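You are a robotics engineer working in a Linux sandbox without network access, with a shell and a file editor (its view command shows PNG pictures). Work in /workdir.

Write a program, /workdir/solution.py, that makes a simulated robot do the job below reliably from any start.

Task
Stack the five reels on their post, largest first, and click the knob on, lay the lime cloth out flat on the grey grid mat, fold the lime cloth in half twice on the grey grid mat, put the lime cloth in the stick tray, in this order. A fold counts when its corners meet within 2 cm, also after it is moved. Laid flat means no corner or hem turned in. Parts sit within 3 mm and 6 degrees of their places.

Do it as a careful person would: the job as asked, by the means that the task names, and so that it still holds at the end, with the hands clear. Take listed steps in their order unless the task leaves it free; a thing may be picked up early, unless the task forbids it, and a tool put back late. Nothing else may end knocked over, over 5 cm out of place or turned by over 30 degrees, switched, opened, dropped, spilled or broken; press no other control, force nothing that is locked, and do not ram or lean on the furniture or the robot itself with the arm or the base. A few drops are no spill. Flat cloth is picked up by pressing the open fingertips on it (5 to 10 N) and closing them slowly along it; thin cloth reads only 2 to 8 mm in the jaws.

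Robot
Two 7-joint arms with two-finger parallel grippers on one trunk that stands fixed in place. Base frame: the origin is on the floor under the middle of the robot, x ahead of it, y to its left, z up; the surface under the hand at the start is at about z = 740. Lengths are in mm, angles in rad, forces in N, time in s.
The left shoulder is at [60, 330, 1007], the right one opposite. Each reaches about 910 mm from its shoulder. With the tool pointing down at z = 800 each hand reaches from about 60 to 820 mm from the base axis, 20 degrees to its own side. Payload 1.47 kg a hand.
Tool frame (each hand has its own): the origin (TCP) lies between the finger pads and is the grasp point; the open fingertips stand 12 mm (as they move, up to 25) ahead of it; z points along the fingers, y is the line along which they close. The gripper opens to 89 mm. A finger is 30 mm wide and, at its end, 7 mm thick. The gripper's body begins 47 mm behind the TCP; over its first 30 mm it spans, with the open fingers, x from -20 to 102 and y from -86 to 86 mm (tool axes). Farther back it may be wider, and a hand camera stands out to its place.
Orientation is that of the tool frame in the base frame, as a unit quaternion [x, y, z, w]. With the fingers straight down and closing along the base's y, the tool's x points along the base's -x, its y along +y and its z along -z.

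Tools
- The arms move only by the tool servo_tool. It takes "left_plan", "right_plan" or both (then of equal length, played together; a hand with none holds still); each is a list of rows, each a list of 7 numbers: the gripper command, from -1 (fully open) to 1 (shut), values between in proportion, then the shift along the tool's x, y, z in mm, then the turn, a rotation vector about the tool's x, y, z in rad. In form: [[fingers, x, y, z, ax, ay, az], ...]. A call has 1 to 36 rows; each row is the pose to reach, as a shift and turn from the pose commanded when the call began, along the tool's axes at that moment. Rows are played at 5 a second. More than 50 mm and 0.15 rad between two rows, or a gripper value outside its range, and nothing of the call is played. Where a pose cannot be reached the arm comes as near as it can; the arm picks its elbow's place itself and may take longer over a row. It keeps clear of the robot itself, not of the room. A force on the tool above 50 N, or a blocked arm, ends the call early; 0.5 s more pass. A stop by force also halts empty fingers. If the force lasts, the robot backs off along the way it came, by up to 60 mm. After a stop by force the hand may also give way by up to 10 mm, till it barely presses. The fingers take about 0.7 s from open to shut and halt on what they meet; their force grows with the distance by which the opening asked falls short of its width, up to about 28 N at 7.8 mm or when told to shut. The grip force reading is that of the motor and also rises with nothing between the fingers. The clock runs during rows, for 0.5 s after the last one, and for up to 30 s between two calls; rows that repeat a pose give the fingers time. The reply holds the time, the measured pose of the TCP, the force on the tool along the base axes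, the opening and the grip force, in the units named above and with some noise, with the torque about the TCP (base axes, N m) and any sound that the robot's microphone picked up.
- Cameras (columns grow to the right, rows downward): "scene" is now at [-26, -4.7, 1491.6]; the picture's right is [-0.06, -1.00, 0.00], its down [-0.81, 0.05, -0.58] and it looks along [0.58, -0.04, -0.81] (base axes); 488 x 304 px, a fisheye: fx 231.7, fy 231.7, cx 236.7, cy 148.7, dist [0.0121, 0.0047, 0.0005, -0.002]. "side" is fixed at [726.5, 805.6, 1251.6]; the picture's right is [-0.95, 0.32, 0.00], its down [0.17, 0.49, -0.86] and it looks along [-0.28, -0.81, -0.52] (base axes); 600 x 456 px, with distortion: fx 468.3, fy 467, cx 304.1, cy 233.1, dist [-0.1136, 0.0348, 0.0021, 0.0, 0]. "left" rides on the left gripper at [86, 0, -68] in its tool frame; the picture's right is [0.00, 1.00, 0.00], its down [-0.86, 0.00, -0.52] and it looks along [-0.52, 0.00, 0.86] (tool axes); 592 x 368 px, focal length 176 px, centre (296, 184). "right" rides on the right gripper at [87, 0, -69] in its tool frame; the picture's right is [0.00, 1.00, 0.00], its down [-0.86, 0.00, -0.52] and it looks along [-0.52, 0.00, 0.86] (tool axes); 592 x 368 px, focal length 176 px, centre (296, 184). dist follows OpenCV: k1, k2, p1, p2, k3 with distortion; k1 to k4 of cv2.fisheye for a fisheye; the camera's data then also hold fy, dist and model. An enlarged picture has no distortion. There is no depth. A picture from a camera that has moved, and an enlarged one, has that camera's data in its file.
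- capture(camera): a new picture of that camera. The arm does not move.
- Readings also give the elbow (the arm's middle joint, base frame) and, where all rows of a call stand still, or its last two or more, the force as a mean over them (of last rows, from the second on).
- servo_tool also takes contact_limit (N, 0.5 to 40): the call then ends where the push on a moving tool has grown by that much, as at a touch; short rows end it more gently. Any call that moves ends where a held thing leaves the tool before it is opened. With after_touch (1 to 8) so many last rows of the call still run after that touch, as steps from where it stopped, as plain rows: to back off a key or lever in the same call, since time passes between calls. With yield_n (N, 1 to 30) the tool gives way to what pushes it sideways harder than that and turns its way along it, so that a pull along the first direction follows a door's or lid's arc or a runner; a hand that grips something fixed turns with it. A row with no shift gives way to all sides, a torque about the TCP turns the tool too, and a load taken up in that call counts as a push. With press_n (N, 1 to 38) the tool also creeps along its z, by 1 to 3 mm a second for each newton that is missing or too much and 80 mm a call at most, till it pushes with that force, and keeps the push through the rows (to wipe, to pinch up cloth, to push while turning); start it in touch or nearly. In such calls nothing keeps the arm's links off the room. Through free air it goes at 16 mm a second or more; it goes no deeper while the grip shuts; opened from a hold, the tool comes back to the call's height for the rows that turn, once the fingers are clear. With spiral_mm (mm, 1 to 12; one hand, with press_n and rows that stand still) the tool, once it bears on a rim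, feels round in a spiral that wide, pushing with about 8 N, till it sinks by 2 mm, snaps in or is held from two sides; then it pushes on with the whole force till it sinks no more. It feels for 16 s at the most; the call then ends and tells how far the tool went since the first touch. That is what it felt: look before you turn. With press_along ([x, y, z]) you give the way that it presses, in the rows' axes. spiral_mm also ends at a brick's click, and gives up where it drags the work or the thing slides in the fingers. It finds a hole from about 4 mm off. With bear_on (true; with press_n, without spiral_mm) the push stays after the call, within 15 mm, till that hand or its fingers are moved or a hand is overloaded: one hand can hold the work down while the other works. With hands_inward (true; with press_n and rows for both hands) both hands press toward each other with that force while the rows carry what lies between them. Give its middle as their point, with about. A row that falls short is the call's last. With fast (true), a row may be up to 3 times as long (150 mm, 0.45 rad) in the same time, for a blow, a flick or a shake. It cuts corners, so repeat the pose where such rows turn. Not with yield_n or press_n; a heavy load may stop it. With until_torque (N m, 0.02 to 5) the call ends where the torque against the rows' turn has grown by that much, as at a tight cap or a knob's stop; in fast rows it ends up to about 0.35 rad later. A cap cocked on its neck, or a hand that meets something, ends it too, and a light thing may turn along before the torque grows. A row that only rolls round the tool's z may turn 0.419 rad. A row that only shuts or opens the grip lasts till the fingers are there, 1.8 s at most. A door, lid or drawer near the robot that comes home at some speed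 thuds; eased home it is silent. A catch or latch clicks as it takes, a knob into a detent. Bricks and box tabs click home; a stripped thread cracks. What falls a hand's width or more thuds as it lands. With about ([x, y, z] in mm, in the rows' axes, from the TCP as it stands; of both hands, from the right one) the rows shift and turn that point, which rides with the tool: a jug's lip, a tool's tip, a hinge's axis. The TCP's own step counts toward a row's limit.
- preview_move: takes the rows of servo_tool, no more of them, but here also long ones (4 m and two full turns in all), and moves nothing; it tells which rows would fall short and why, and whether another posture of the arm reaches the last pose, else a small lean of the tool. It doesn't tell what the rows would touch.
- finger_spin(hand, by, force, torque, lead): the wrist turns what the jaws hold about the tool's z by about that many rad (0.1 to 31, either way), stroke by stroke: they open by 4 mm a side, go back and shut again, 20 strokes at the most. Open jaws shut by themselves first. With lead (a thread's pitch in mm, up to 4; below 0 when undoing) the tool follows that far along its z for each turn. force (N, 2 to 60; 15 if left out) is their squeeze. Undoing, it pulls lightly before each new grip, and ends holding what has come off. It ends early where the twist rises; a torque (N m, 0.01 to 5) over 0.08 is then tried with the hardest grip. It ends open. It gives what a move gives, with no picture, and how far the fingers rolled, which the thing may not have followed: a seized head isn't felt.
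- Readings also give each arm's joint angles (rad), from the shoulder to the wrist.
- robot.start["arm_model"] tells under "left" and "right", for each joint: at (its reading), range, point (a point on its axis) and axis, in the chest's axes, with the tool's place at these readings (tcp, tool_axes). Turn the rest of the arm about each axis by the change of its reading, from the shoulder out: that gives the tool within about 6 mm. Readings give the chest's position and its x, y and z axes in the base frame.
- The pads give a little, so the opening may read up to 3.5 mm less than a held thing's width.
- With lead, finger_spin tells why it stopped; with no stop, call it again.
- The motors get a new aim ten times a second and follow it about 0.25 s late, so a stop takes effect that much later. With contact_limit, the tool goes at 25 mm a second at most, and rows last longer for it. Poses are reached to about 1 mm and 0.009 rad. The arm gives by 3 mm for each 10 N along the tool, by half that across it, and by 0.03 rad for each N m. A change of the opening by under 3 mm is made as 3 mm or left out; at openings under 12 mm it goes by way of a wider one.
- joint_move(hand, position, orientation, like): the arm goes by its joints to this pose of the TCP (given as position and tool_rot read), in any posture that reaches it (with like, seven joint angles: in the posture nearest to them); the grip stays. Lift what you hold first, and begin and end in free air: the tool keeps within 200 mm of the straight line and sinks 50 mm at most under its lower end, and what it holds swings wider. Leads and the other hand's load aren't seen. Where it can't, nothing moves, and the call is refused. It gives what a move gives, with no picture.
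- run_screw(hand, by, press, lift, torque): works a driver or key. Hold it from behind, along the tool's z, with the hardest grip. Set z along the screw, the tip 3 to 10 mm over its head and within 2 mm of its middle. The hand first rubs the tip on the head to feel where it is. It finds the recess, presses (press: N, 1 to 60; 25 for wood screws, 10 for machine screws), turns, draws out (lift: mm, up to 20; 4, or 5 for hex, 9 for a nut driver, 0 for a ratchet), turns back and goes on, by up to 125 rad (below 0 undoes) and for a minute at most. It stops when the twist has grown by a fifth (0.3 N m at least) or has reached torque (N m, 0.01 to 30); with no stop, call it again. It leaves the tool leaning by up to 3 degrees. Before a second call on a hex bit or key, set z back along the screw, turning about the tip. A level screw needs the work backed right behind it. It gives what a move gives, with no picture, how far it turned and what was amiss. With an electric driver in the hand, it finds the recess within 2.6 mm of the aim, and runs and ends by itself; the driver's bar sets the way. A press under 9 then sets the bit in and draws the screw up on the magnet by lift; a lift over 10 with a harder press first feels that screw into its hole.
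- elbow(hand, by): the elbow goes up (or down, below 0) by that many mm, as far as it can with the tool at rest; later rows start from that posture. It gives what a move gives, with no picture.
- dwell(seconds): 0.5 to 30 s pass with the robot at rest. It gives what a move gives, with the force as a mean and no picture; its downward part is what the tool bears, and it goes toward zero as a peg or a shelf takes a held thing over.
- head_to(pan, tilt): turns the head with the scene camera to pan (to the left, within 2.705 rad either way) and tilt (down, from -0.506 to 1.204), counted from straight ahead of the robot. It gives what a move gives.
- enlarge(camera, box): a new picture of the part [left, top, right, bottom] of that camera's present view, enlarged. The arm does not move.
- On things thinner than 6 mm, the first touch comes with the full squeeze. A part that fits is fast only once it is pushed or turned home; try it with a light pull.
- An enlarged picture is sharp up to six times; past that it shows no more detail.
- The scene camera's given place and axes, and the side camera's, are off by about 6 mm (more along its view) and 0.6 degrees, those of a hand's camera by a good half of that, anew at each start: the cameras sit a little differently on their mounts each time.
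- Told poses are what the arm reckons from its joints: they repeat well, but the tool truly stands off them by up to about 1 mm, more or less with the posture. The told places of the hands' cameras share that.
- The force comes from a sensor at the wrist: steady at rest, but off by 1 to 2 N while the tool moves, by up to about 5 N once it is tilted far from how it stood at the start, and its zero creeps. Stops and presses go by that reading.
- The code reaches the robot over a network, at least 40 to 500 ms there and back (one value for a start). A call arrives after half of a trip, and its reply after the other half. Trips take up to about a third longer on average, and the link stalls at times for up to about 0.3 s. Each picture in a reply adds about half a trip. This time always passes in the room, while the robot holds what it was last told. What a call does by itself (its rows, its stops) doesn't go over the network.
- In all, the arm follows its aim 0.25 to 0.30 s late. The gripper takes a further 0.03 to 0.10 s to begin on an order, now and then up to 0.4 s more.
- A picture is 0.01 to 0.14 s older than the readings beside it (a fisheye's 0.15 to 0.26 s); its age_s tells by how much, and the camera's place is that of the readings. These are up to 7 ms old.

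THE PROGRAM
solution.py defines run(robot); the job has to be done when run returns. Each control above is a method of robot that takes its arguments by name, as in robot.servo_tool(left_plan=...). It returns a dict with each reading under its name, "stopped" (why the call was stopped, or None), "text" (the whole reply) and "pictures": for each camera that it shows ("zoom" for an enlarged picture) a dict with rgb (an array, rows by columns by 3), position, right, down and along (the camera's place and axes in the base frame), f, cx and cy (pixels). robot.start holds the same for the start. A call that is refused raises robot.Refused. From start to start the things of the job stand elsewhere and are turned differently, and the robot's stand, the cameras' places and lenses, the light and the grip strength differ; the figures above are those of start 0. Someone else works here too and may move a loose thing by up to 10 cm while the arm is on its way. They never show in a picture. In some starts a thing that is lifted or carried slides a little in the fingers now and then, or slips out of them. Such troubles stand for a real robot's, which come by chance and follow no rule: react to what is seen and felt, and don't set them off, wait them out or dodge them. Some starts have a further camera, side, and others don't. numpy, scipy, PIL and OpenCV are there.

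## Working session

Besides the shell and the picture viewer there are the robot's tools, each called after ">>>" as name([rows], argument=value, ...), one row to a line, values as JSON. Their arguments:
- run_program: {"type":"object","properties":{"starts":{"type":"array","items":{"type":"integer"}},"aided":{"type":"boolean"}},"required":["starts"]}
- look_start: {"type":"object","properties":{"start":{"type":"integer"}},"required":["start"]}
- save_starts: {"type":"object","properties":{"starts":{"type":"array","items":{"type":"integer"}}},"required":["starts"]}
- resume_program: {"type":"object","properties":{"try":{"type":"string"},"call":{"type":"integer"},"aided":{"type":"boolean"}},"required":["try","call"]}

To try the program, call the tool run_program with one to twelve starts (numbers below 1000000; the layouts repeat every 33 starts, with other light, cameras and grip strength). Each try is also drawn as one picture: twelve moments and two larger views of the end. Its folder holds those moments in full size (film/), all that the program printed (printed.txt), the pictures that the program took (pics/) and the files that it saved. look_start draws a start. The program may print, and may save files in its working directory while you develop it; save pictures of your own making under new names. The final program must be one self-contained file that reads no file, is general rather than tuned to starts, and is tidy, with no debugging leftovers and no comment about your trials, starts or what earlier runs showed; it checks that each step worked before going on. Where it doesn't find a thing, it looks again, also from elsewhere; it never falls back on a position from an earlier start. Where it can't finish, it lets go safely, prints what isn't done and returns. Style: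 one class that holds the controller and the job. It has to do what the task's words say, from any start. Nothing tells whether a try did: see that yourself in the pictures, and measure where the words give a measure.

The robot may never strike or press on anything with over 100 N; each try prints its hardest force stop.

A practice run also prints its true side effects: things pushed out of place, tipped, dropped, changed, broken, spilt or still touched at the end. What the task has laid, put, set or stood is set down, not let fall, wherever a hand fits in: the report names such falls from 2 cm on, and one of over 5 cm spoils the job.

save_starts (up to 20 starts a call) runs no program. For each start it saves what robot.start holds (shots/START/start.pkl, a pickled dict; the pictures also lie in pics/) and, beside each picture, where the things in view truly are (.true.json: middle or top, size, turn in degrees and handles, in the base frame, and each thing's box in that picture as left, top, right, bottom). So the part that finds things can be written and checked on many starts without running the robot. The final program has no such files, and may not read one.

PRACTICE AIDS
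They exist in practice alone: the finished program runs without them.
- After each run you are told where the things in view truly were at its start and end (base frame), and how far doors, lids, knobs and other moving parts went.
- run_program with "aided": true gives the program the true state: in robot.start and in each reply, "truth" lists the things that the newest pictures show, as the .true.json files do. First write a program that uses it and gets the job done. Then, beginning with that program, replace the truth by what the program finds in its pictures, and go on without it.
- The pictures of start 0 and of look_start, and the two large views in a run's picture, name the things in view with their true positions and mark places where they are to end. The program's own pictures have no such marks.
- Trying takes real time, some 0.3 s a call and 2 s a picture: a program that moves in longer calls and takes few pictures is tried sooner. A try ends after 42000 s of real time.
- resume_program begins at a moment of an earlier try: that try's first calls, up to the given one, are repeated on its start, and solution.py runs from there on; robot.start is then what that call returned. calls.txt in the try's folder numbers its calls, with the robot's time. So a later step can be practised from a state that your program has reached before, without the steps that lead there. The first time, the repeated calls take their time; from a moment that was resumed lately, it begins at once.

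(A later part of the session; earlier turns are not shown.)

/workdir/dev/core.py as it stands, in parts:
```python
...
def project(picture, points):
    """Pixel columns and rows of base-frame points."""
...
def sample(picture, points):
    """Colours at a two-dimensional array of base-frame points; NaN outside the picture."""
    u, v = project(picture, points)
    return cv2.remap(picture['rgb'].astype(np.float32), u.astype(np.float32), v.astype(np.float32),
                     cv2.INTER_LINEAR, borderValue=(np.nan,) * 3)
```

>>> run_program(starts=[1,2,4,6,7,16,22,23,30], aided=true)

```text
start 1: the program ran to its end; ended at 168 s after 86 calls; force stops 0; side effects: none; picture: runs/058_start1/film.png
truly, at the start (base frame, mm): ribbon post middle [320.0, 19.0, 794.0], turned 80.0 degrees; purple satin reel middle [489.0, -420.0, 748.0], turned 21.0 degrees; orange satin reel middle [509.0, 211.0, 748.0], turned 13.0 degrees; red satin reel middle [342.0, -217.0, 748.0], turned -124.0 degrees; teal satin reel middle [457.0, 135.0, 748.0], turned -86.0 degrees; pink satin reel middle [877.0, -324.0, 748.0], turned -176.0 degrees; post knob middle [602.0, -418.0, 750.0], turned 140.0 degrees; lime cloth middle [573.0, -147.0, 742.0], its own corners [[381.0, -36.0, 741.0], [460.0, -327.0, 743.0], [755.0, -254.0, 743.0], [676.0, 38.0, 745.0]], 100% lying open; grey grid mat top [635.0, -155.0, 742.0], turned 90.0 degrees; stick tray top [695.0, 172.0, 744.0], turned -92.0 degrees; stick tray middle [695.0, 172.0, 752.0], turned -92.0 degrees; red tape gun middle [466.0, 494.0, 769.0], turned 10.0 degrees
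truly, at the end (base frame, mm): ribbon post middle [320.0, 19.0, 794.0], turned 80.0 degrees; purple satin reel middle [489.0, -420.0, 748.0], turned 21.0 degrees; orange satin reel middle [509.0, 211.0, 748.0], turned 13.0 degrees; red satin reel middle [342.0, -217.0, 748.0], turned -124.0 degrees; teal satin reel middle [457.0, 135.0, 748.0], turned -86.0 degrees; pink satin reel middle [877.0, -324.0, 748.0], turned -176.0 degrees; post knob middle [602.0, -418.0, 750.0], turned 140.0 degrees; lime cloth middle [693.0, 166.0, 748.0], its own corners [[770.0, 99.0, 748.0], [761.0, 90.0, 745.0], [762.0, 84.0, 746.0], [758.0, 97.0, 747.0]], 28% lying open; grey grid mat top [635.0, -155.0, 742.0], turned 90.0 degrees; stick tray top [695.0, 172.0, 744.0], turned -92.0 degrees; brown shipping carton back bottom flap middle [408.0, 720.0, 752.0], turned to 0.0 degrees (shut 90.0, open 0.0); brown shipping carton right bottom flap middle [412.0, 685.0, 745.0], turned to -0.0 degrees (shut 90.0, open 0.0); red tape gun middle [466.0, 494.0, 769.0], turned 10.0 degrees; brown shipping carton back wall middle [502.0, 720.0, 752.0], turned to 178.0 degrees (shut 90.0, open 0.0)
truly, parts that move: brown shipping carton back bottom flap turns from 90 (shut) to 0 (open) degrees: 0 at the start, 0 to 0 on the way, 0 at the end; brown shipping carton right bottom flap turns from 90 (shut) to 0 (open) degrees: -0 at the start, -0 to -0 on the way, -0 at the end; brown shipping carton back wall turns from 90 (shut) to 0 (open) degrees: 178 at the start, 178 to 178 on the way, 178 at the end; brown shipping carton right top flap turns from 90 (shut) to 0 (open) degrees: -0 at the start, -0 to -0 on the way, -0 at the end
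{'t_lean': 30}
plan [89. 26. 25.  0. 24.  7.]
F1 far-near L -3 R 1 lat -5 -4 at [ 38. 180.] jaws 18.4
F2 long 6 -1 4 hemward 1 -3 2 GAP 8 jaws 18.4 88.9
TRAY long 6 -7 -9 hemward 1 -3 9 GAP 17 jaws 22.0 88.9
[-32. -49.] [ 68. -80.]

start 2: the program ran to its end; ended at 168 s after 86 calls; force stops 0; side effects: none; picture: runs/058_start2/film.png
truly, at the start (base frame, mm): ribbon post middle [384.0, -170.0, 794.0], turned -32.0 degrees; purple satin reel middle [307.0, -349.0, 748.0], turned 108.0 degrees; orange satin reel middle [490.0, 60.0, 748.0], turned -114.0 degrees; red satin reel middle [589.0, -554.0, 748.0], turned -48.0 degrees; teal satin reel middle [443.0, 199.0, 748.0], turned 90.0 degrees; pink satin reel middle [457.0, -470.0, 748.0], turned -68.0 degrees; post knob middle [522.0, -535.0, 750.0], turned -54.0 degrees; lime cloth middle [649.0, -202.0, 742.0], its own corners [[432.0, -159.0, 743.0], [601.0, -410.0, 741.0], [856.0, -245.0, 741.0], [687.0, 5.0, 744.0]], 100% lying open; grey grid mat top [635.0, -205.0, 742.0], turned 90.0 degrees; stick tray top [724.0, 145.0, 744.0], turned -87.0 degrees; stick tray middle [724.0, 145.0, 752.0], turned -87.0 degrees; red tape gun middle [466.0, 444.0, 769.0], turned 10.0 degrees; shipping label middle [702.0, 425.0, 815.0], turned -90.0 degrees
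truly, at the end (base frame, mm): ribbon post middle [384.0, -170.0, 794.0], turned -32.0 degrees; purple satin reel middle [307.0, -349.0, 748.0], turned 108.0 degrees; orange satin reel middle [490.0, 60.0, 748.0], turned -114.0 degrees; red satin reel middle [589.0, -554.0, 748.0], turned -48.0 degrees; teal satin reel middle [443.0, 199.0, 748.0], turned 90.0 degrees; pink satin reel middle [457.0, -470.0, 748.0], turned -68.0 degrees; post knob middle [522.0, -535.0, 750.0], turned -54.0 degrees; lime cloth middle [699.0, 140.0, 747.0], its own corners [[786.0, 85.0, 748.0], [784.0, 82.0, 745.0], [785.0, 80.0, 746.0], [773.0, 85.0, 747.0]], 27% lying open; grey grid mat top [635.0, -205.0, 742.0], turned 90.0 degrees; stick tray top [724.0, 145.0, 744.0], turned -87.0 degrees; brown shipping carton back bottom flap middle [408.0, 670.0, 752.0], turned to 0.0 degrees (shut 90.0, open 0.0); brown shipping carton right bottom flap middle [412.0, 635.0, 745.0], turned to -0.0 degrees (shut 90.0, open 0.0); brown shipping carton back wall middle [502.0, 670.0, 752.0], turned to 178.0 degrees (shut 90.0, open 0.0)
truly, parts that move: brown shipping carton back bottom flap turns from 90 (shut) to 0 (open) degrees: 0 at the start, 0 to 0 on the way, 0 at the end; brown shipping carton right bottom flap turns from 90 (shut) to 0 (open) degrees: -0 at the start, -0 to -0 on the way, -0 at the end; brown shipping carton back wall turns from 90 (shut) to 0 (open) degrees: 178 at the start, 178 to 178 on the way, 178 at the end; brown shipping carton front bottom flap turns from 90 (shut) to 0 (open) degrees: 0 at the start, 0 to 0 on the way, 0 at the end; brown shipping carton left bottom flap turns from 90 (shut) to 0 (open) degrees: 0 at the start, 0 to 0 on the way, 0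 at the end; brown shipping carton right wall turns from 90 (shut) to 0 (open) degrees: 2 at the start, 2 to 2 on the way, 2 at the end; brown shipping carton right top flap turns from 90 (shut) to 0 (open) degrees: -0 at the start, -0 to -0 on the way, -0 at the end; brown shipping carton back top flap turns from 90 (shut) to 0 (open) degrees: 0 at the start, 0 to 0 on the way, 0 at the end
{'t_lean': 30, 't_side': 30}
plan [133.  26.  25.   0.  24.   6.]
F1 far-near L -6 R -0 lat -5 -3 at [-10. 182.] jaws 17.9
F2 long 4 2 5 hemward -1 -9 3 GAP 13 jaws 17.9 88.8
TRAY long 2 -3 -3 hemward 1 -11 2 GAP 13 jaws 21.6 88.8
[-74. -50.] [ 58. -62.]

start 4: the program ran to its end; ended at 165 s after 86 calls; force stops 0; side effects: none; picture: runs/058_start4/film.png
truly, at the start (base frame, mm): ribbon post middle [370.0, 16.0, 794.0], turned 168.0 degrees; purple satin reel middle [389.0, -351.0, 748.0], turned -113.0 degrees; orange satin reel middle [294.0, 137.0, 748.0], turned 19.0 degrees; red satin reel middle [364.0, -437.0, 748.0], turned -143.0 degrees; teal satin reel middle [494.0, 170.0, 748.0], turned -127.0 degrees; pink satin reel middle [770.0, -414.0, 748.0], turned -111.0 degrees; post knob middle [595.0, -442.0, 750.0], turned -164.0 degrees; lime cloth middle [602.0, -122.0, 742.0], its own corners [[431.0, 20.0, 742.0], [461.0, -281.0, 743.0], [763.0, -258.0, 743.0], [734.0, 43.0, 745.0]], 100% lying open; grey grid mat top [635.0, -155.0, 742.0], turned 90.0 degrees; stick tray top [718.0, 174.0, 744.0], turned -88.0 degrees; stick tray middle [718.0, 174.0, 752.0], turned -88.0 degrees; red tape gun middle [466.0, 494.0, 769.0], turned 10.0 degrees
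truly, at the end (base frame, mm): ribbon post middle [370.0, 16.0, 794.0], turned 168.0 degrees; purple satin reel middle [389.0, -351.0, 748.0], turned -113.0 degrees; orange satin reel middle [294.0, 137.0, 748.0], turned 19.0 degrees; red satin reel middle [364.0, -437.0, 748.0], turned -143.0 degrees; teal satin reel middle [494.0, 170.0, 748.0], turned -127.0 degrees; pink satin reel middle [770.0, -414.0, 748.0], turned -111.0 degrees; post knob middle [595.0, -442.0, 750.0], turned -164.0 degrees; lime cloth middle [690.0, 161.0, 748.0], its own corners [[781.0, 100.0, 747.0], [770.0, 102.0, 745.0], [771.0, 100.0, 746.0], [767.0, 98.0, 746.0]], 27% lying open; grey grid mat top [635.0, -155.0, 742.0], turned 90.0 degrees; stick tray top [718.0, 174.0, 744.0], turned -88.0 degrees; brown shipping carton back bottom flap middle [408.0, 720.0, 752.0], turned to 0.0 degrees (shut 90.0, open 0.0); brown shipping carton right bottom flap middle [412.0, 685.0, 745.0], turned to -0.0 degrees (shut 90.0, open 0.0); red tape gun middle [466.0, 494.0, 769.0], turned 10.0 degrees; brown shipping carton back wall middle [502.0, 720.0, 752.0], turned to 178.0 degrees (shut 90.0, open 0.0)
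truly, parts that move: brown shipping carton back bottom flap turns from 90 (shut) to 0 (open) degrees: 0 at the start, 0 to 0 on the way, 0 at the end; brown shipping carton right bottom flap turns from 90 (shut) to 0 (open) degrees: -0 at the start, -0 to -0 on the way, -0 at the end; brown shipping carton back wall turns from 90 (shut) to 0 (open) degrees: 178 at the start, 178 to 178 on the way, 178 at the end; brown shipping carton right top flap turns from 90 (shut) to 0 (open) degrees: -0 at the start, -0 to -0 on the way, -0 at the end
{'t_side': 30}
plan [89. 26. 25.  0. 24.  5.]
F1 far-near L -4 R 1 lat -4 -3 at [ 34. 185.] jaws 18.0
F2 long 4 5 10 hemward 0 -6 1 GAP 10 jaws 18.5 88.8
TRAY long 2 4 2 hemward 1 -3 11 GAP 14 jaws 22.0 88.8
[-30. -48.] [ 54. -74.]

start 6: the program ran to its end; ended at 187 s after 86 calls; force stops 0; side effects: none; picture: runs/058_start6/film.png
truly, at the start (base frame, mm): ribbon post middle [398.0, -103.0, 794.0], turned -30.0 degrees; purple satin reel middle [788.0, -332.0, 748.0], turned 85.0 degrees; orange satin reel middle [409.0, 265.0, 748.0], turned -1.0 degrees; red satin reel middle [673.0, -346.0, 748.0], turned 72.0 degrees; teal satin reel middle [427.0, 341.0, 748.0], turned -60.0 degrees; pink satin reel middle [486.0, -306.0, 748.0], turned -3.0 degrees; post knob middle [426.0, -321.0, 750.0], turned 101.0 degrees; lime cloth middle [629.0, -31.0, 742.0], its own corners [[418.0, 36.0, 741.0], [558.0, -232.0, 743.0], [830.0, -97.0, 743.0], [689.0, 170.0, 742.0]], 100% lying open; grey grid mat top [635.0, -55.0, 742.0], turned 90.0 degrees; stick tray top [697.0, 289.0, 744.0], turned -91.0 degrees; yellow painting t-shirt middle [590.0, -669.0, 765.0], its own corners (two of the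 hem, then the upper outer ends) [[580.0, -692.0, 741.0], [574.0, -669.0, 793.0], [540.0, -753.0, 741.0], [550.0, -573.0, 741.0]], the middle of its top edge [717.0, -730.0, 747.0], 21% lying open; stick tray middle [697.0, 289.0, 752.0], turned -91.0 degrees
truly, at the end (base frame, mm): ribbon post middle [398.0, -103.0, 794.0], turned -30.0 degrees; purple satin reel middle [788.0, -332.0, 748.0], turned 85.0 degrees; orange satin reel middle [409.0, 265.0, 748.0], turned -1.0 degrees; red satin reel middle [673.0, -346.0, 748.0], turned 72.0 degrees; teal satin reel middle [427.0, 341.0, 748.0], turned -60.0 degrees; pink satin reel middle [486.0, -306.0, 748.0], turned -3.0 degrees; post knob middle [426.0, -321.0, 750.0], turned 101.0 degrees; lime cloth middle [684.0, 286.0, 748.0], its own corners [[763.0, 219.0, 747.0], [761.0, 221.0, 745.0], [762.0, 217.0, 746.0], [751.0, 219.0, 747.0]], 27% lying open; grey grid mat top [635.0, -55.0, 742.0], turned 90.0 degrees; stick tray top [697.0, 289.0, 744.0], turned -91.0 degrees; brown shipping carton right bottom flap middle [412.0, 785.0, 745.0], turned to -0.0 degrees (shut 90.0, open 0.0); red tape gun middle [466.0, 594.0, 769.0], turned 10.0 degrees; brown shipping carton back bottom flap middle [408.0, 820.0, 752.0], turned to 0.0 degrees (shut 90.0, open 0.0)
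truly, parts that move: brown shipping carton right bottom flap turns from 90 (shut) to 0 (open) degrees: -0 at the start, -0 to -0 on the way, -0 at the end; brown shipping carton back bottom flap turns from 90 (shut) to 0 (open) degrees: 0 at the start, 0 to 0 on the way, 0 at the end; brown shipping carton right top flap turns from 90 (shut) to 0 (open) degrees: -0 at the start, -0 to -0 on the way, -0 at the end
{'t_lean': 37, 't_side': 15}
plan [ 45. -14.  25.   0.  24.   8.]
F1 far-near L -6 R -0 lat -5 -3 at [ 77. 146.] jaws 18.1
F2 long 5 6 10 hemward 0 -7 1 GAP 10 jaws 18.1 88.7
TRAY long 4 2 2 hemward 1 -10 2 GAP 12 jaws 21.7 88.7
[ 12. -89.] [ 62. -70.]

start 7: the program ran to its end; ended at 166 s after 86 calls; force stops 0; side effects: none; picture: runs/058_start7/film.png
truly, at the start (base frame, mm): ribbon post middle [380.0, 125.0, 794.0], turned 61.0 degrees; purple satin reel middle [544.0, -413.0, 748.0], turned -10.0 degrees; orange satin reel middle [396.0, 324.0, 748.0], turned 148.0 degrees; red satin reel middle [418.0, -192.0, 748.0], turned -58.0 degrees; teal satin reel middle [319.0, 295.0, 748.0], turned 52.0 degrees; pink satin reel middle [690.0, -275.0, 748.0], turned 98.0 degrees; post knob middle [479.0, -295.0, 750.0], turned -162.0 degrees; lime cloth middle [647.0, -50.0, 742.0], its own corners [[486.0, 103.0, 743.0], [495.0, -199.0, 743.0], [798.0, -197.0, 743.0], [790.0, 105.0, 745.0]], 100% lying open; grey grid mat top [635.0, -55.0, 742.0], turned 90.0 degrees; stick tray top [597.0, 295.0, 744.0], turned 93.0 degrees; stick tray middle [597.0, 295.0, 752.0], turned 93.0 degrees
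truly, at the end (base frame, mm): ribbon post middle [380.0, 125.0, 794.0], turned 61.0 degrees; purple satin reel middle [544.0, -413.0, 748.0], turned -10.0 degrees; orange satin reel middle [396.0, 324.0, 748.0], turned 148.0 degrees; red satin reel middle [418.0, -192.0, 748.0], turned -58.0 degrees; teal satin reel middle [319.0, 295.0, 748.0], turned 52.0 degrees; pink satin reel middle [690.0, -275.0, 748.0], turned 98.0 degrees; post knob middle [479.0, -295.0, 750.0], turned -162.0 degrees; lime cloth middle [562.0, 288.0, 749.0], its own corners [[653.0, 235.0, 748.0], [644.0, 233.0, 745.0], [646.0, 231.0, 746.0], [642.0, 237.0, 747.0]], 26% lying open; grey grid mat top [635.0, -55.0, 742.0], turned 90.0 degrees; stick tray top [597.0, 295.0, 744.0], turned 93.0 degrees; brown shipping carton right bottom flap middle [412.0, 785.0, 745.0], turned to -0.0 degrees (shut 90.0, open 0.0); red tape gun middle [466.0, 594.0, 769.0], turned 10.0 degrees; brown shipping carton back bottom flap middle [408.0, 820.0, 752.0], turned to 0.0 degrees (shut 90.0, open 0.0)
truly, parts that move: brown shipping carton right bottom flap turns from 90 (shut) to 0 (open) degrees: -0 at the start, -0 to -0 on the way, -0 at the end; brown shipping carton back bottom flap turns from 90 (shut) to 0 (open) degrees: 0 at the start, 0 to 0 on the way, 0 at the end; brown shipping carton back top flap turns from 90 (shut) to 0 (open) degrees: 0 at the start, 0 to 0 on the way, 0 at the end
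{'t_lean': 30, 't_side': 45}
plan [45. 26. 25.  0. 24. 11.]
F1 far-near L -5 R -1 lat -6 -3 at [ 78. 187.] jaws 18.1
F2 long 2 0 6 hemward -1 -3 1 GAP 7 jaws 18.1 88.8
TRAY long 2 -4 -2 hemward 2 -2 9 GAP 11 jaws 21.8 88.8
[ 12. -46.] [ 49. -61.]

start 16: the program ran to its end; ended at 156 s after 86 calls; force stops 0; side effects: none; picture: runs/058_start16/film.png
truly, at the start (base frame, mm): ribbon post middle [441.0, 197.0, 794.0], turned 55.0 degrees; purple satin reel middle [856.0, -390.0, 748.0], turned -75.0 degrees; orange satin reel middle [402.0, 66.0, 748.0], turned -162.0 degrees; red satin reel middle [355.0, -183.0, 748.0], turned 61.0 degrees; teal satin reel middle [544.0, 325.0, 748.0], turned -123.0 degrees; pink satin reel middle [520.0, -343.0, 748.0], turned -98.0 degrees; post knob middle [662.0, -358.0, 750.0], turned -53.0 degrees; lime cloth middle [739.0, -88.0, 742.0], its own corners [[566.0, 51.0, 743.0], [600.0, -249.0, 743.0], [902.0, -221.0, 741.0], [868.0, 79.0, 745.0]], 100% lying open; grey grid mat top [685.0, -105.0, 742.0], turned 90.0 degrees; stick tray top [766.0, 254.0, 744.0], turned -89.0 degrees; yellow painting t-shirt middle [640.0, -719.0, 765.0], its own corners (two of the hem, then the upper outer ends) [[630.0, -742.0, 741.0], [624.0, -719.0, 793.0], [590.0, -803.0, 741.0], [600.0, -623.0, 741.0]], the middle of its top edge [767.0, -780.0, 747.0], 21% lying open; stick tray middle [766.0, 254.0, 752.0], turned -89.0 degrees; red tape gun middle [516.0, 544.0, 769.0], turned 10.0 degrees
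truly, at the end (base frame, mm): ribbon post middle [441.0, 197.0, 794.0], turned 55.0 degrees; purple satin reel middle [856.0, -390.0, 748.0], turned -75.0 degrees; orange satin reel middle [402.0, 66.0, 748.0], turned -162.0 degrees; red satin reel middle [355.0, -183.0, 748.0], turned 61.0 degrees; teal satin reel middle [544.0, 325.0, 748.0], turned -123.0 degrees; pink satin reel middle [520.0, -343.0, 748.0], turned -98.0 degrees; post knob middle [662.0, -358.0, 750.0], turned -53.0 degrees; lime cloth middle [755.0, 246.0, 747.0], its own corners [[840.0, 180.0, 748.0], [835.0, 186.0, 745.0], [835.0, 185.0, 746.0], [826.0, 177.0, 746.0]], 27% lying open; grey grid mat top [685.0, -105.0, 742.0], turned 90.0 degrees; stick tray top [766.0, 254.0, 744.0], turned -89.0 degrees; brown shipping carton right bottom flap middle [462.0, 735.0, 745.0], turned to -0.0 degrees (shut 90.0, open 0.0); brown shipping carton back bottom flap middle [458.0, 770.0, 752.0], turned to 0.0 degrees (shut 90.0, open 0.0)
truly, parts that move: brown shipping carton right bottom flap turns from 90 (shut) to 0 (open) degrees: -0 at the start, -0 to -0 on the way, -0 at the end; brown shipping carton back bottom flap turns from 90 (shut) to 0 (open) degrees: 0 at the start, 0 to 0 on the way, 0 at the end; brown shipping carton right top flap turns from 90 (shut) to 0 (open) degrees: -0 at the start, -0 to -0 on the way, -0 at the end; brown shipping carton back top flap turns from 90 (shut) to 0 (open) degrees: 0 at the start, 0 to 0 on the way, 0 at the end
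{'t_lean': 20, 't_side': 15}
plan [89. 26. 25.  0. 24.  6.]
F1 far-near L -5 R 1 lat -4 -3 at [ 38. 183.] jaws 18.0
F2 long 3 12 14 hemward 0 -13 -1 GAP 18 jaws 18.0 88.9
TRAY long 1 9 6 hemward 0 -9 5 GAP 14 jaws 21.6 88.9
[-32. -51.] [ 68. -72.]

start 22: the program ran to its end; ended at 161 s after 86 calls; force stops 0; side effects: none; picture: runs/058_start22/film.png
truly, at the start (base frame, mm): ribbon post middle [395.0, -245.0, 794.0], turned 93.0 degrees; purple satin reel middle [550.0, -499.0, 748.0], turned -56.0 degrees; orange satin reel middle [385.0, -111.0, 748.0], turned -160.0 degrees; red satin reel middle [405.0, -333.0, 748.0], turned -122.0 degrees; teal satin reel middle [381.0, 47.0, 748.0], turned -11.0 degrees; pink satin reel middle [481.0, -330.0, 748.0], turned -99.0 degrees; post knob middle [720.0, -520.0, 750.0], turned 20.0 degrees; lime cloth middle [691.0, -236.0, 742.0], its own corners [[540.0, -74.0, 743.0], [530.0, -376.0, 743.0], [833.0, -392.0, 743.0], [843.0, -90.0, 745.0]], 100% lying open; grey grid mat top [685.0, -255.0, 742.0], turned 90.0 degrees; stick tray top [773.0, 78.0, 744.0], turned -95.0 degrees; stick tray middle [773.0, 78.0, 752.0], turned -95.0 degrees
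truly, at the end (base frame, mm): ribbon post middle [395.0, -245.0, 794.0], turned 93.0 degrees; purple satin reel middle [550.0, -499.0, 748.0], turned -56.0 degrees; orange satin reel middle [385.0, -111.0, 748.0], turned -160.0 degrees; red satin reel middle [405.0, -333.0, 748.0], turned -122.0 degrees; teal satin reel middle [381.0, 47.0, 748.0], turned -11.0 degrees; pink satin reel middle [481.0, -330.0, 748.0], turned -99.0 degrees; post knob middle [720.0, -520.0, 750.0], turned 20.0 degrees; lime cloth middle [759.0, 69.0, 747.0], its own corners [[839.0, -5.0, 747.0], [830.0, 0.0, 745.0], [829.0, -1.0, 745.0], [828.0, -6.0, 746.0]], 27% lying open; grey grid mat top [685.0, -255.0, 742.0], turned 90.0 degrees; stick tray top [773.0, 78.0, 744.0], turned -95.0 degrees; brown shipping carton back bottom flap middle [458.0, 620.0, 752.0], turned to 0.0 degrees (shut 90.0, open 0.0); brown shipping carton right bottom flap middle [462.0, 585.0, 745.0], turned to -0.0 degrees (shut 90.0, open 0.0); brown shipping carton front bottom flap middle [458.0, 790.0, 742.0], turned to 0.0 degrees (shut 90.0, open 0.0)
truly, parts that move: brown shipping carton back bottom flap turns from 90 (shut) to 0 (open) degrees: 0 at the start, 0 to 0 on the way, 0 at the end; brown shipping carton right bottom flap turns from 90 (shut) to 0 (open) degrees: -0 at the start, -0 to -0 on the way, -0 at the end; brown shipping carton front bottom flap turns from 90 (shut) to 0 (open) degrees: 0 at the start, 0 to 0 on the way, 0 at the end; brown shipping carton left bottom flap turns from 90 (shut) to 0 (open) degrees: 0 at the start, 0 to 0 on the way, 0 at the end; brown shipping carton right top flap turns from 90 (shut) to 0 (open) degrees: -0 at the start, -0 to -0 on the way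, -0 at the end
{'t_lean': 30, 't_side': 15, 't_in': 18}
plan [155.  26.   5.  20.  35.   6.]
F1 far-near L -4 R -1 lat -5 -1 at [-27. 182.] jaws 18.0
F2 long 1 12 14 hemward 0 -7 -3 GAP 14 jaws 18.0 88.8
TRAY long 1 6 5 hemward -1 -2 9 GAP 11 jaws 21.9 88.8
[-101.  -55.] [ 58. -81.]

start 23: the program ran to its end; ended at 163 s after 86 calls; force stops 0; side effects: none; picture: runs/058_start23/film.png
truly, at the start (base frame, mm): ribbon post middle [498.0, 167.0, 794.0], turned 51.0 degrees; purple satin reel middle [648.0, -529.0, 748.0], turned -128.0 degrees; orange satin reel middle [436.0, -114.0, 749.0], turned -13.0 degrees; red satin reel middle [330.0, -198.0, 748.0], turned 79.0 degrees; teal satin reel middle [410.0, 65.0, 748.0], turned 4.0 degrees; pink satin reel middle [701.0, -427.0, 748.0], turned -45.0 degrees; post knob middle [373.0, -319.0, 750.0], turned 112.0 degrees; lime cloth middle [638.0, -185.0, 742.0], its own corners [[454.0, -62.0, 743.0], [515.0, -358.0, 741.0], [812.0, -303.0, 743.0], [752.0, -7.0, 745.0]], 100% lying open; grey grid mat top [635.0, -155.0, 742.0], turned 90.0 degrees; stick tray top [689.0, 183.0, 744.0], turned -90.0 degrees; stick tray middle [689.0, 183.0, 752.0], turned -90.0 degrees
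truly, at the end (base frame, mm): ribbon post middle [498.0, 167.0, 794.0], turned 51.0 degrees; purple satin reel middle [648.0, -529.0, 748.0], turned -128.0 degrees; orange satin reel middle [436.0, -114.0, 749.0], turned -13.0 degrees; red satin reel middle [330.0, -198.0, 748.0], turned 79.0 degrees; teal satin reel middle [410.0, 65.0, 748.0], turned 4.0 degrees; pink satin reel middle [701.0, -427.0, 748.0], turned -45.0 degrees; post knob middle [373.0, -319.0, 750.0], turned 112.0 degrees; lime cloth middle [664.0, 171.0, 747.0], its own corners [[754.0, 110.0, 747.0], [741.0, 110.0, 745.0], [743.0, 108.0, 746.0], [738.0, 105.0, 746.0]], 27% lying open; grey grid mat top [635.0, -155.0, 742.0], turned 90.0 degrees; stick tray top [689.0, 183.0, 744.0], turned -90.0 degrees; brown shipping carton back bottom flap middle [408.0, 720.0, 752.0], turned to 0.0 degrees (shut 90.0, open 0.0); brown shipping carton right bottom flap middle [412.0, 685.0, 745.0], turned to -0.0 degrees (shut 90.0, open 0.0); red tape gun middle [466.0, 494.0, 769.0], turned 10.0 degrees; brown shipping carton back wall middle [502.0, 720.0, 752.0], turned to 178.0 degrees (shut 90.0, open 0.0)
truly, parts that move: brown shipping carton back bottom flap turns from 90 (shut) to 0 (open) degrees: 0 at the start, 0 to 0 on the way, 0 at the end; brown shipping carton right bottom flap turns from 90 (shut) to 0 (open) degrees: -0 at the start, -0 to -0 on the way, -0 at the end; brown shipping carton back wall turns from 90 (shut) to 0 (open) degrees: 178 at the start, 178 to 178 on the way, 178 at the end; brown shipping carton right top flap turns from 90 (shut) to 0 (open) degrees: -0 at the start, -0 to -0 on the way, -0 at the end
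{'t_lean': 37, 't_side': 30, 't_high': 36}
plan [89. 26. 25.  0. 24.  5.]
F1 far-near L -4 R 1 lat -6 -4 at [ 34. 185.] jaws 18.4
F2 long 4 9 12 hemward 1 -6 5 GAP 13 jaws 18.4 88.8
TRAY long 2 5 0 hemward 2 -3 13 GAP 17 jaws 22.0 88.8
[-29. -51.] [ 55. -75.]

start 30: the program ran to its end; ended at 155 s after 86 calls; force stops 0; side effects: none; picture: runs/058_start30/film.png
truly, at the start (base frame, mm): ribbon post middle [320.0, 111.0, 794.0], turned -67.0 degrees; purple satin reel middle [639.0, -431.0, 748.0], turned -9.0 degrees; orange satin reel middle [483.0, 193.0, 748.0], turned 28.0 degrees; red satin reel middle [316.0, -353.0, 748.0], turned 159.0 degrees; teal satin reel middle [500.0, 93.0, 748.0], turned 161.0 degrees; pink satin reel middle [910.0, -239.0, 748.0], turned -4.0 degrees; post knob middle [376.0, -368.0, 750.0], turned 103.0 degrees; lime cloth middle [630.0, -120.0, 742.0], its own corners [[445.0, 2.0, 743.0], [507.0, -294.0, 743.0], [805.0, -237.0, 743.0], [743.0, 58.0, 745.0]], 100% lying open; grey grid mat top [635.0, -155.0, 742.0], turned 90.0 degrees; stick tray top [679.0, 189.0, 744.0], turned -83.0 degrees
truly, at the end (base frame, mm): ribbon post middle [320.0, 111.0, 794.0], turned -67.0 degrees; purple satin reel middle [639.0, -431.0, 748.0], turned -9.0 degrees; orange satin reel middle [483.0, 193.0, 748.0], turned 28.0 degrees; red satin reel middle [316.0, -353.0, 748.0], turned 159.0 degrees; teal satin reel middle [500.0, 93.0, 748.0], turned 161.0 degrees; pink satin reel middle [910.0, -239.0, 748.0], turned -4.0 degrees; post knob middle [376.0, -368.0, 750.0], turned 103.0 degrees; lime cloth middle [647.0, 173.0, 748.0], its own corners [[744.0, 124.0, 747.0], [733.0, 127.0, 745.0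], [735.0, 124.0, 746.0], [730.0, 121.0, 746.0]], 27% lying open; grey grid mat top [635.0, -155.0, 742.0], turned 90.0 degrees; stick tray top [679.0, 189.0, 744.0], turned -83.0 degrees; brown shipping carton back bottom flap middle [408.0, 720.0, 752.0], turned to 0.0 degrees (shut 90.0, open 0.0); brown shipping carton right bottom flap middle [412.0, 685.0, 745.0], turned to -0.0 degrees (shut 90.0, open 0.0); red tape gun middle [466.0, 494.0, 769.0], turned 10.0 degrees; brown shipping carton back wall middle [502.0, 720.0, 752.0], turned to 178.0 degrees (shut 90.0, open 0.0)
truly, parts that move: brown shipping carton back bottom flap turns from 90 (shut) to 0 (open) degrees: 0 at the start, 0 to 0 on the way, 0 at the end; brown shipping carton right bottom flap turns from 90 (shut) to 0 (open) degrees: -0 at the start, -0 to -0 on the way, -0 at the end; brown shipping carton back wall turns from 90 (shut) to 0 (open) degrees: 178 at the start, 178 to 178 on the way, 178 at the end; brown shipping carton right top flap turns from 90 (shut) to 0 (open) degrees: -0 at the start, -0 to -0 on the way, -0 at the end; brown shipping carton back top flap turns from 90 (shut) to 0 (open) degrees: 0 at the start, 0 to 0 on the way, 0 at the end
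{'t_side': 45}
plan [89. 26. 25.  0. 24.  7.]
F1 far-near L -4 R -0 lat -5 -3 at [ 34. 184.] jaws 17.9
F2 long 4 9 11 hemward -1 -9 3 GAP 13 jaws 17.9 88.8
TRAY long 3 6 3 hemward 2 -3 11 GAP 14 jaws 21.6 88.8
[-31. -51.] [ 56. -65.]
```

```bash
cd /workdir
cat > dev/lib.py <<'E'
import pickle, sys, glob
src = ''.join(open('/workdir/dev/%s.py' % n).read() for n in ('core', 'vis'))
exec(src)
from PIL import Image
np.set_printoptions(precision=1, suppress=True, linewidth=200)
def save(img, name='/workdir/pics/m.png'):
    Image.fromarray(np.clip(np.nan_to_num(img), 0, 255).astype(np.uint8)).save(name)
def mosaic(pics, z=756):
    xs, ys = np.arange(230, 1000.), np.arange(-680, 480.)
    x, y = np.meshgrid(xs, ys, indexing='ij'); places = np.stack([x, y, np.full_like(x, z)], -1)
    out = np.full(places.shape, np.nan, np.float32); best = np.full(x.shape, -1e9)
    for p in pics:
        c = sample(p, places); u, v = project(p, places); h, w = p['rgb'].shape[:2]
        m = np.minimum(np.minimum(u, w - u), np.minimum(v, h - v)); take = (m > best) & ~np.isnan(c[..., 0])
        out[take] = c[take]; best[take] = m[take]
    return out, places
E
python3 - <<'E'
exec(open('/workdir/dev/lib.py').read())
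ims=[]
for s in (2,16,22,6):
    S=pickle.load(open(f'/workdir/runs/058_start{s}/shots.pkl','rb'))
    m,_=mosaic([x['pic'] for x in S if x['tag']=='survey']); ims.append(cv2.resize(np.nan_to_num(m[::-1,::-1]),None,fx=.8,fy=.8,interpolation=cv2.INTER_AREA))
save(np.vstack([np.hstack(ims[:2]),np.hstack(ims[2:])]))
E
```

```text
(no output)
```

View /workdir/pics/m.png

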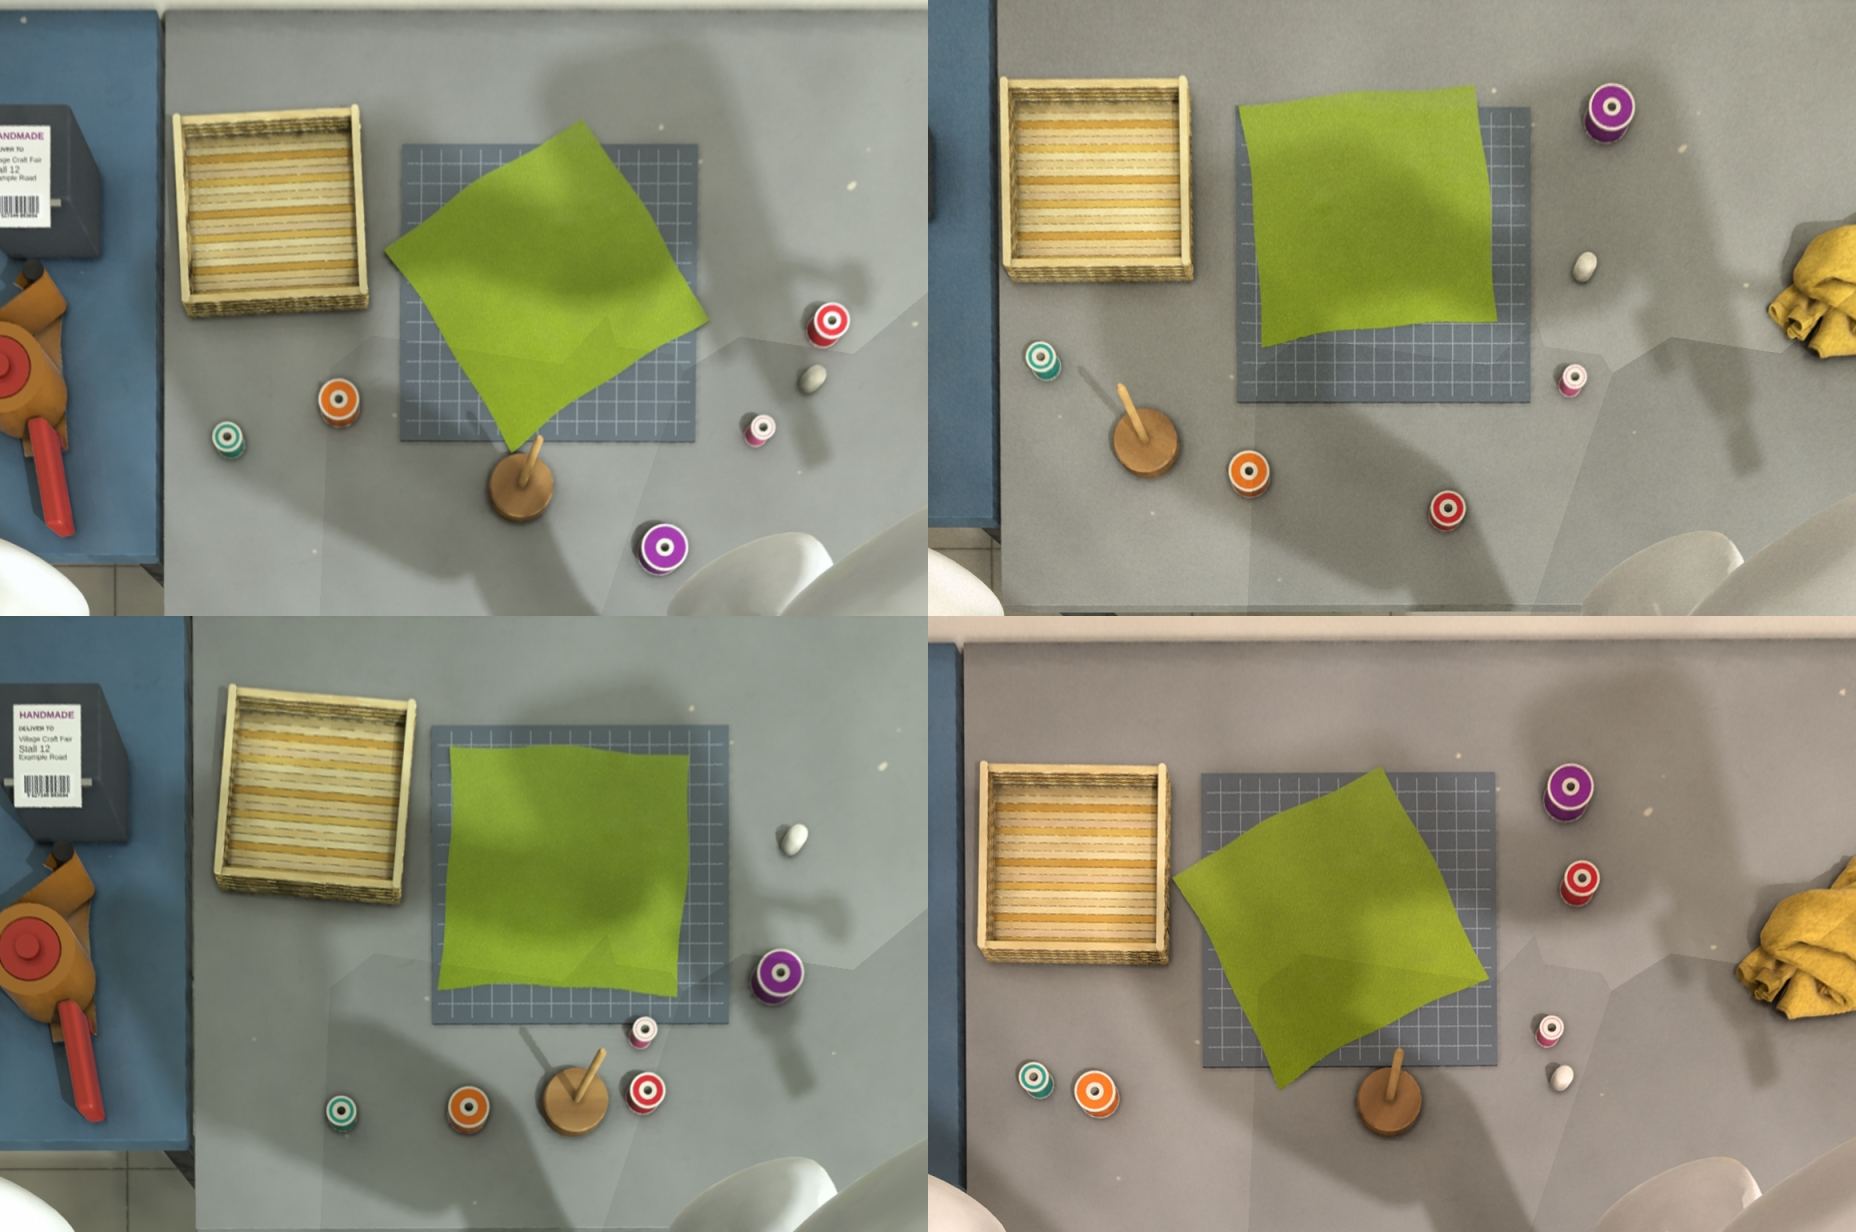

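```bash
cd /workdir
python3 - <<'E'
exec(open('/workdir/dev/lib.py').read())
S=pickle.load(open('/workdir/runs/034_start12/shots.pkl','rb'))
print([(i,x['tag'],x['cam'][0],x['pic']['rgb'].shape[:2]) for i,x in enumerate(S)][7:])
print({k:v for k,v in S[-1]['T']['ribbon post'].items()}); print(S[-1]['T']['post knob']); print(S[-1]['T']['pink satin reel'])
sel=[x for x in S if x['tag'].startswith(('part','held','post'))]
ims=[cv2.resize(x['pic']['rgb'],(474,294),interpolation=cv2.INTER_AREA) for x in [sel[i] for i in (0,1,2,9,10,11,12,13,14,15,16,17)]+[S[7],S[9],S[10]]]
ims+= [cv2.resize(S[-1]['pic']['rgb'],(474,294))]
save(np.vstack([np.hstack(ims[i:i+4]) for i in range(0,16,4)]))
E
```

```text
[(7, 'cal', 'l', (368, 592)), (8, 'cal', 'l', (368, 592)), (9, 'cal', 'l', (368, 592)), (10, 'cal', 'l', (368, 592)), (11, 'cal', 'l', (368, 592)), (12, 'cal', 'l', (368, 592)), (13, 'cal', 'r', (368, 592)), (14, 'cal', 'r', (368, 592)), (15, 'cal', 'r', (368, 592)), (16, 'cal', 'r', (368, 592)), (17, 'cal', 'r', (368, 592)), (18, 'cal', 'r', (368, 592)), (19, 'part purple satin reel', 'r', (368, 592)), (20, 'held purple satin reel', 'r', (368, 592)), (21, 'post', 'r', (368, 592)), (22, 'part orange satin reel', 'l', (368, 592)), (23, 'held orange satin reel', 'l', (368, 592)), (24, 'post', 'l', (368, 592)), (25, 'part red satin reel', 'r', (368, 592)), (26, 'held red satin reel', 'r', (368, 592)), (27, 'post', 'r', (368, 592)), (28, 'part teal satin reel', 'l', (368, 592)), (29, 'held teal satin reel', 'l', (368, 592)), (30, 'post', 'l', (368, 592)), (31, 'part pink satin reel', 'r', (368, 592)), (32, 'held pink satin reel', 'r', (368, 592)), (33, 'post', 'r', (368, 592)), (34, 'part post knob', 'r', (368, 592)), (35, 'held post knob', 'r', (368, 592)), (36, 'post', 'r', (368, 592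)), (37, 'done', 's', (488, 488))]
{'name': 'ribbon post', 'centre': [314.0, 259.0, 794.0], 'size': [80.0, 80.0, 108.0], 'yaw': -112.0, 'tilt': 0, 'foot_top_z': [740.0, 848.0]}
{'name': 'post knob', 'centre': [314.0, 259.0, 847.0], 'size': [24.0, 24.0, 20.0], 'yaw': -116.0, 'tilt': 0, 'foot_top_z': [837.0, 857.0]}
{'name': 'pink satin reel', 'centre': [314.0, 259.0, 828.0], 'size': [30.0, 29.0, 16.0], 'yaw': 46.0, 'tilt': 0, 'foot_top_z': [820.0, 836.0]}
```

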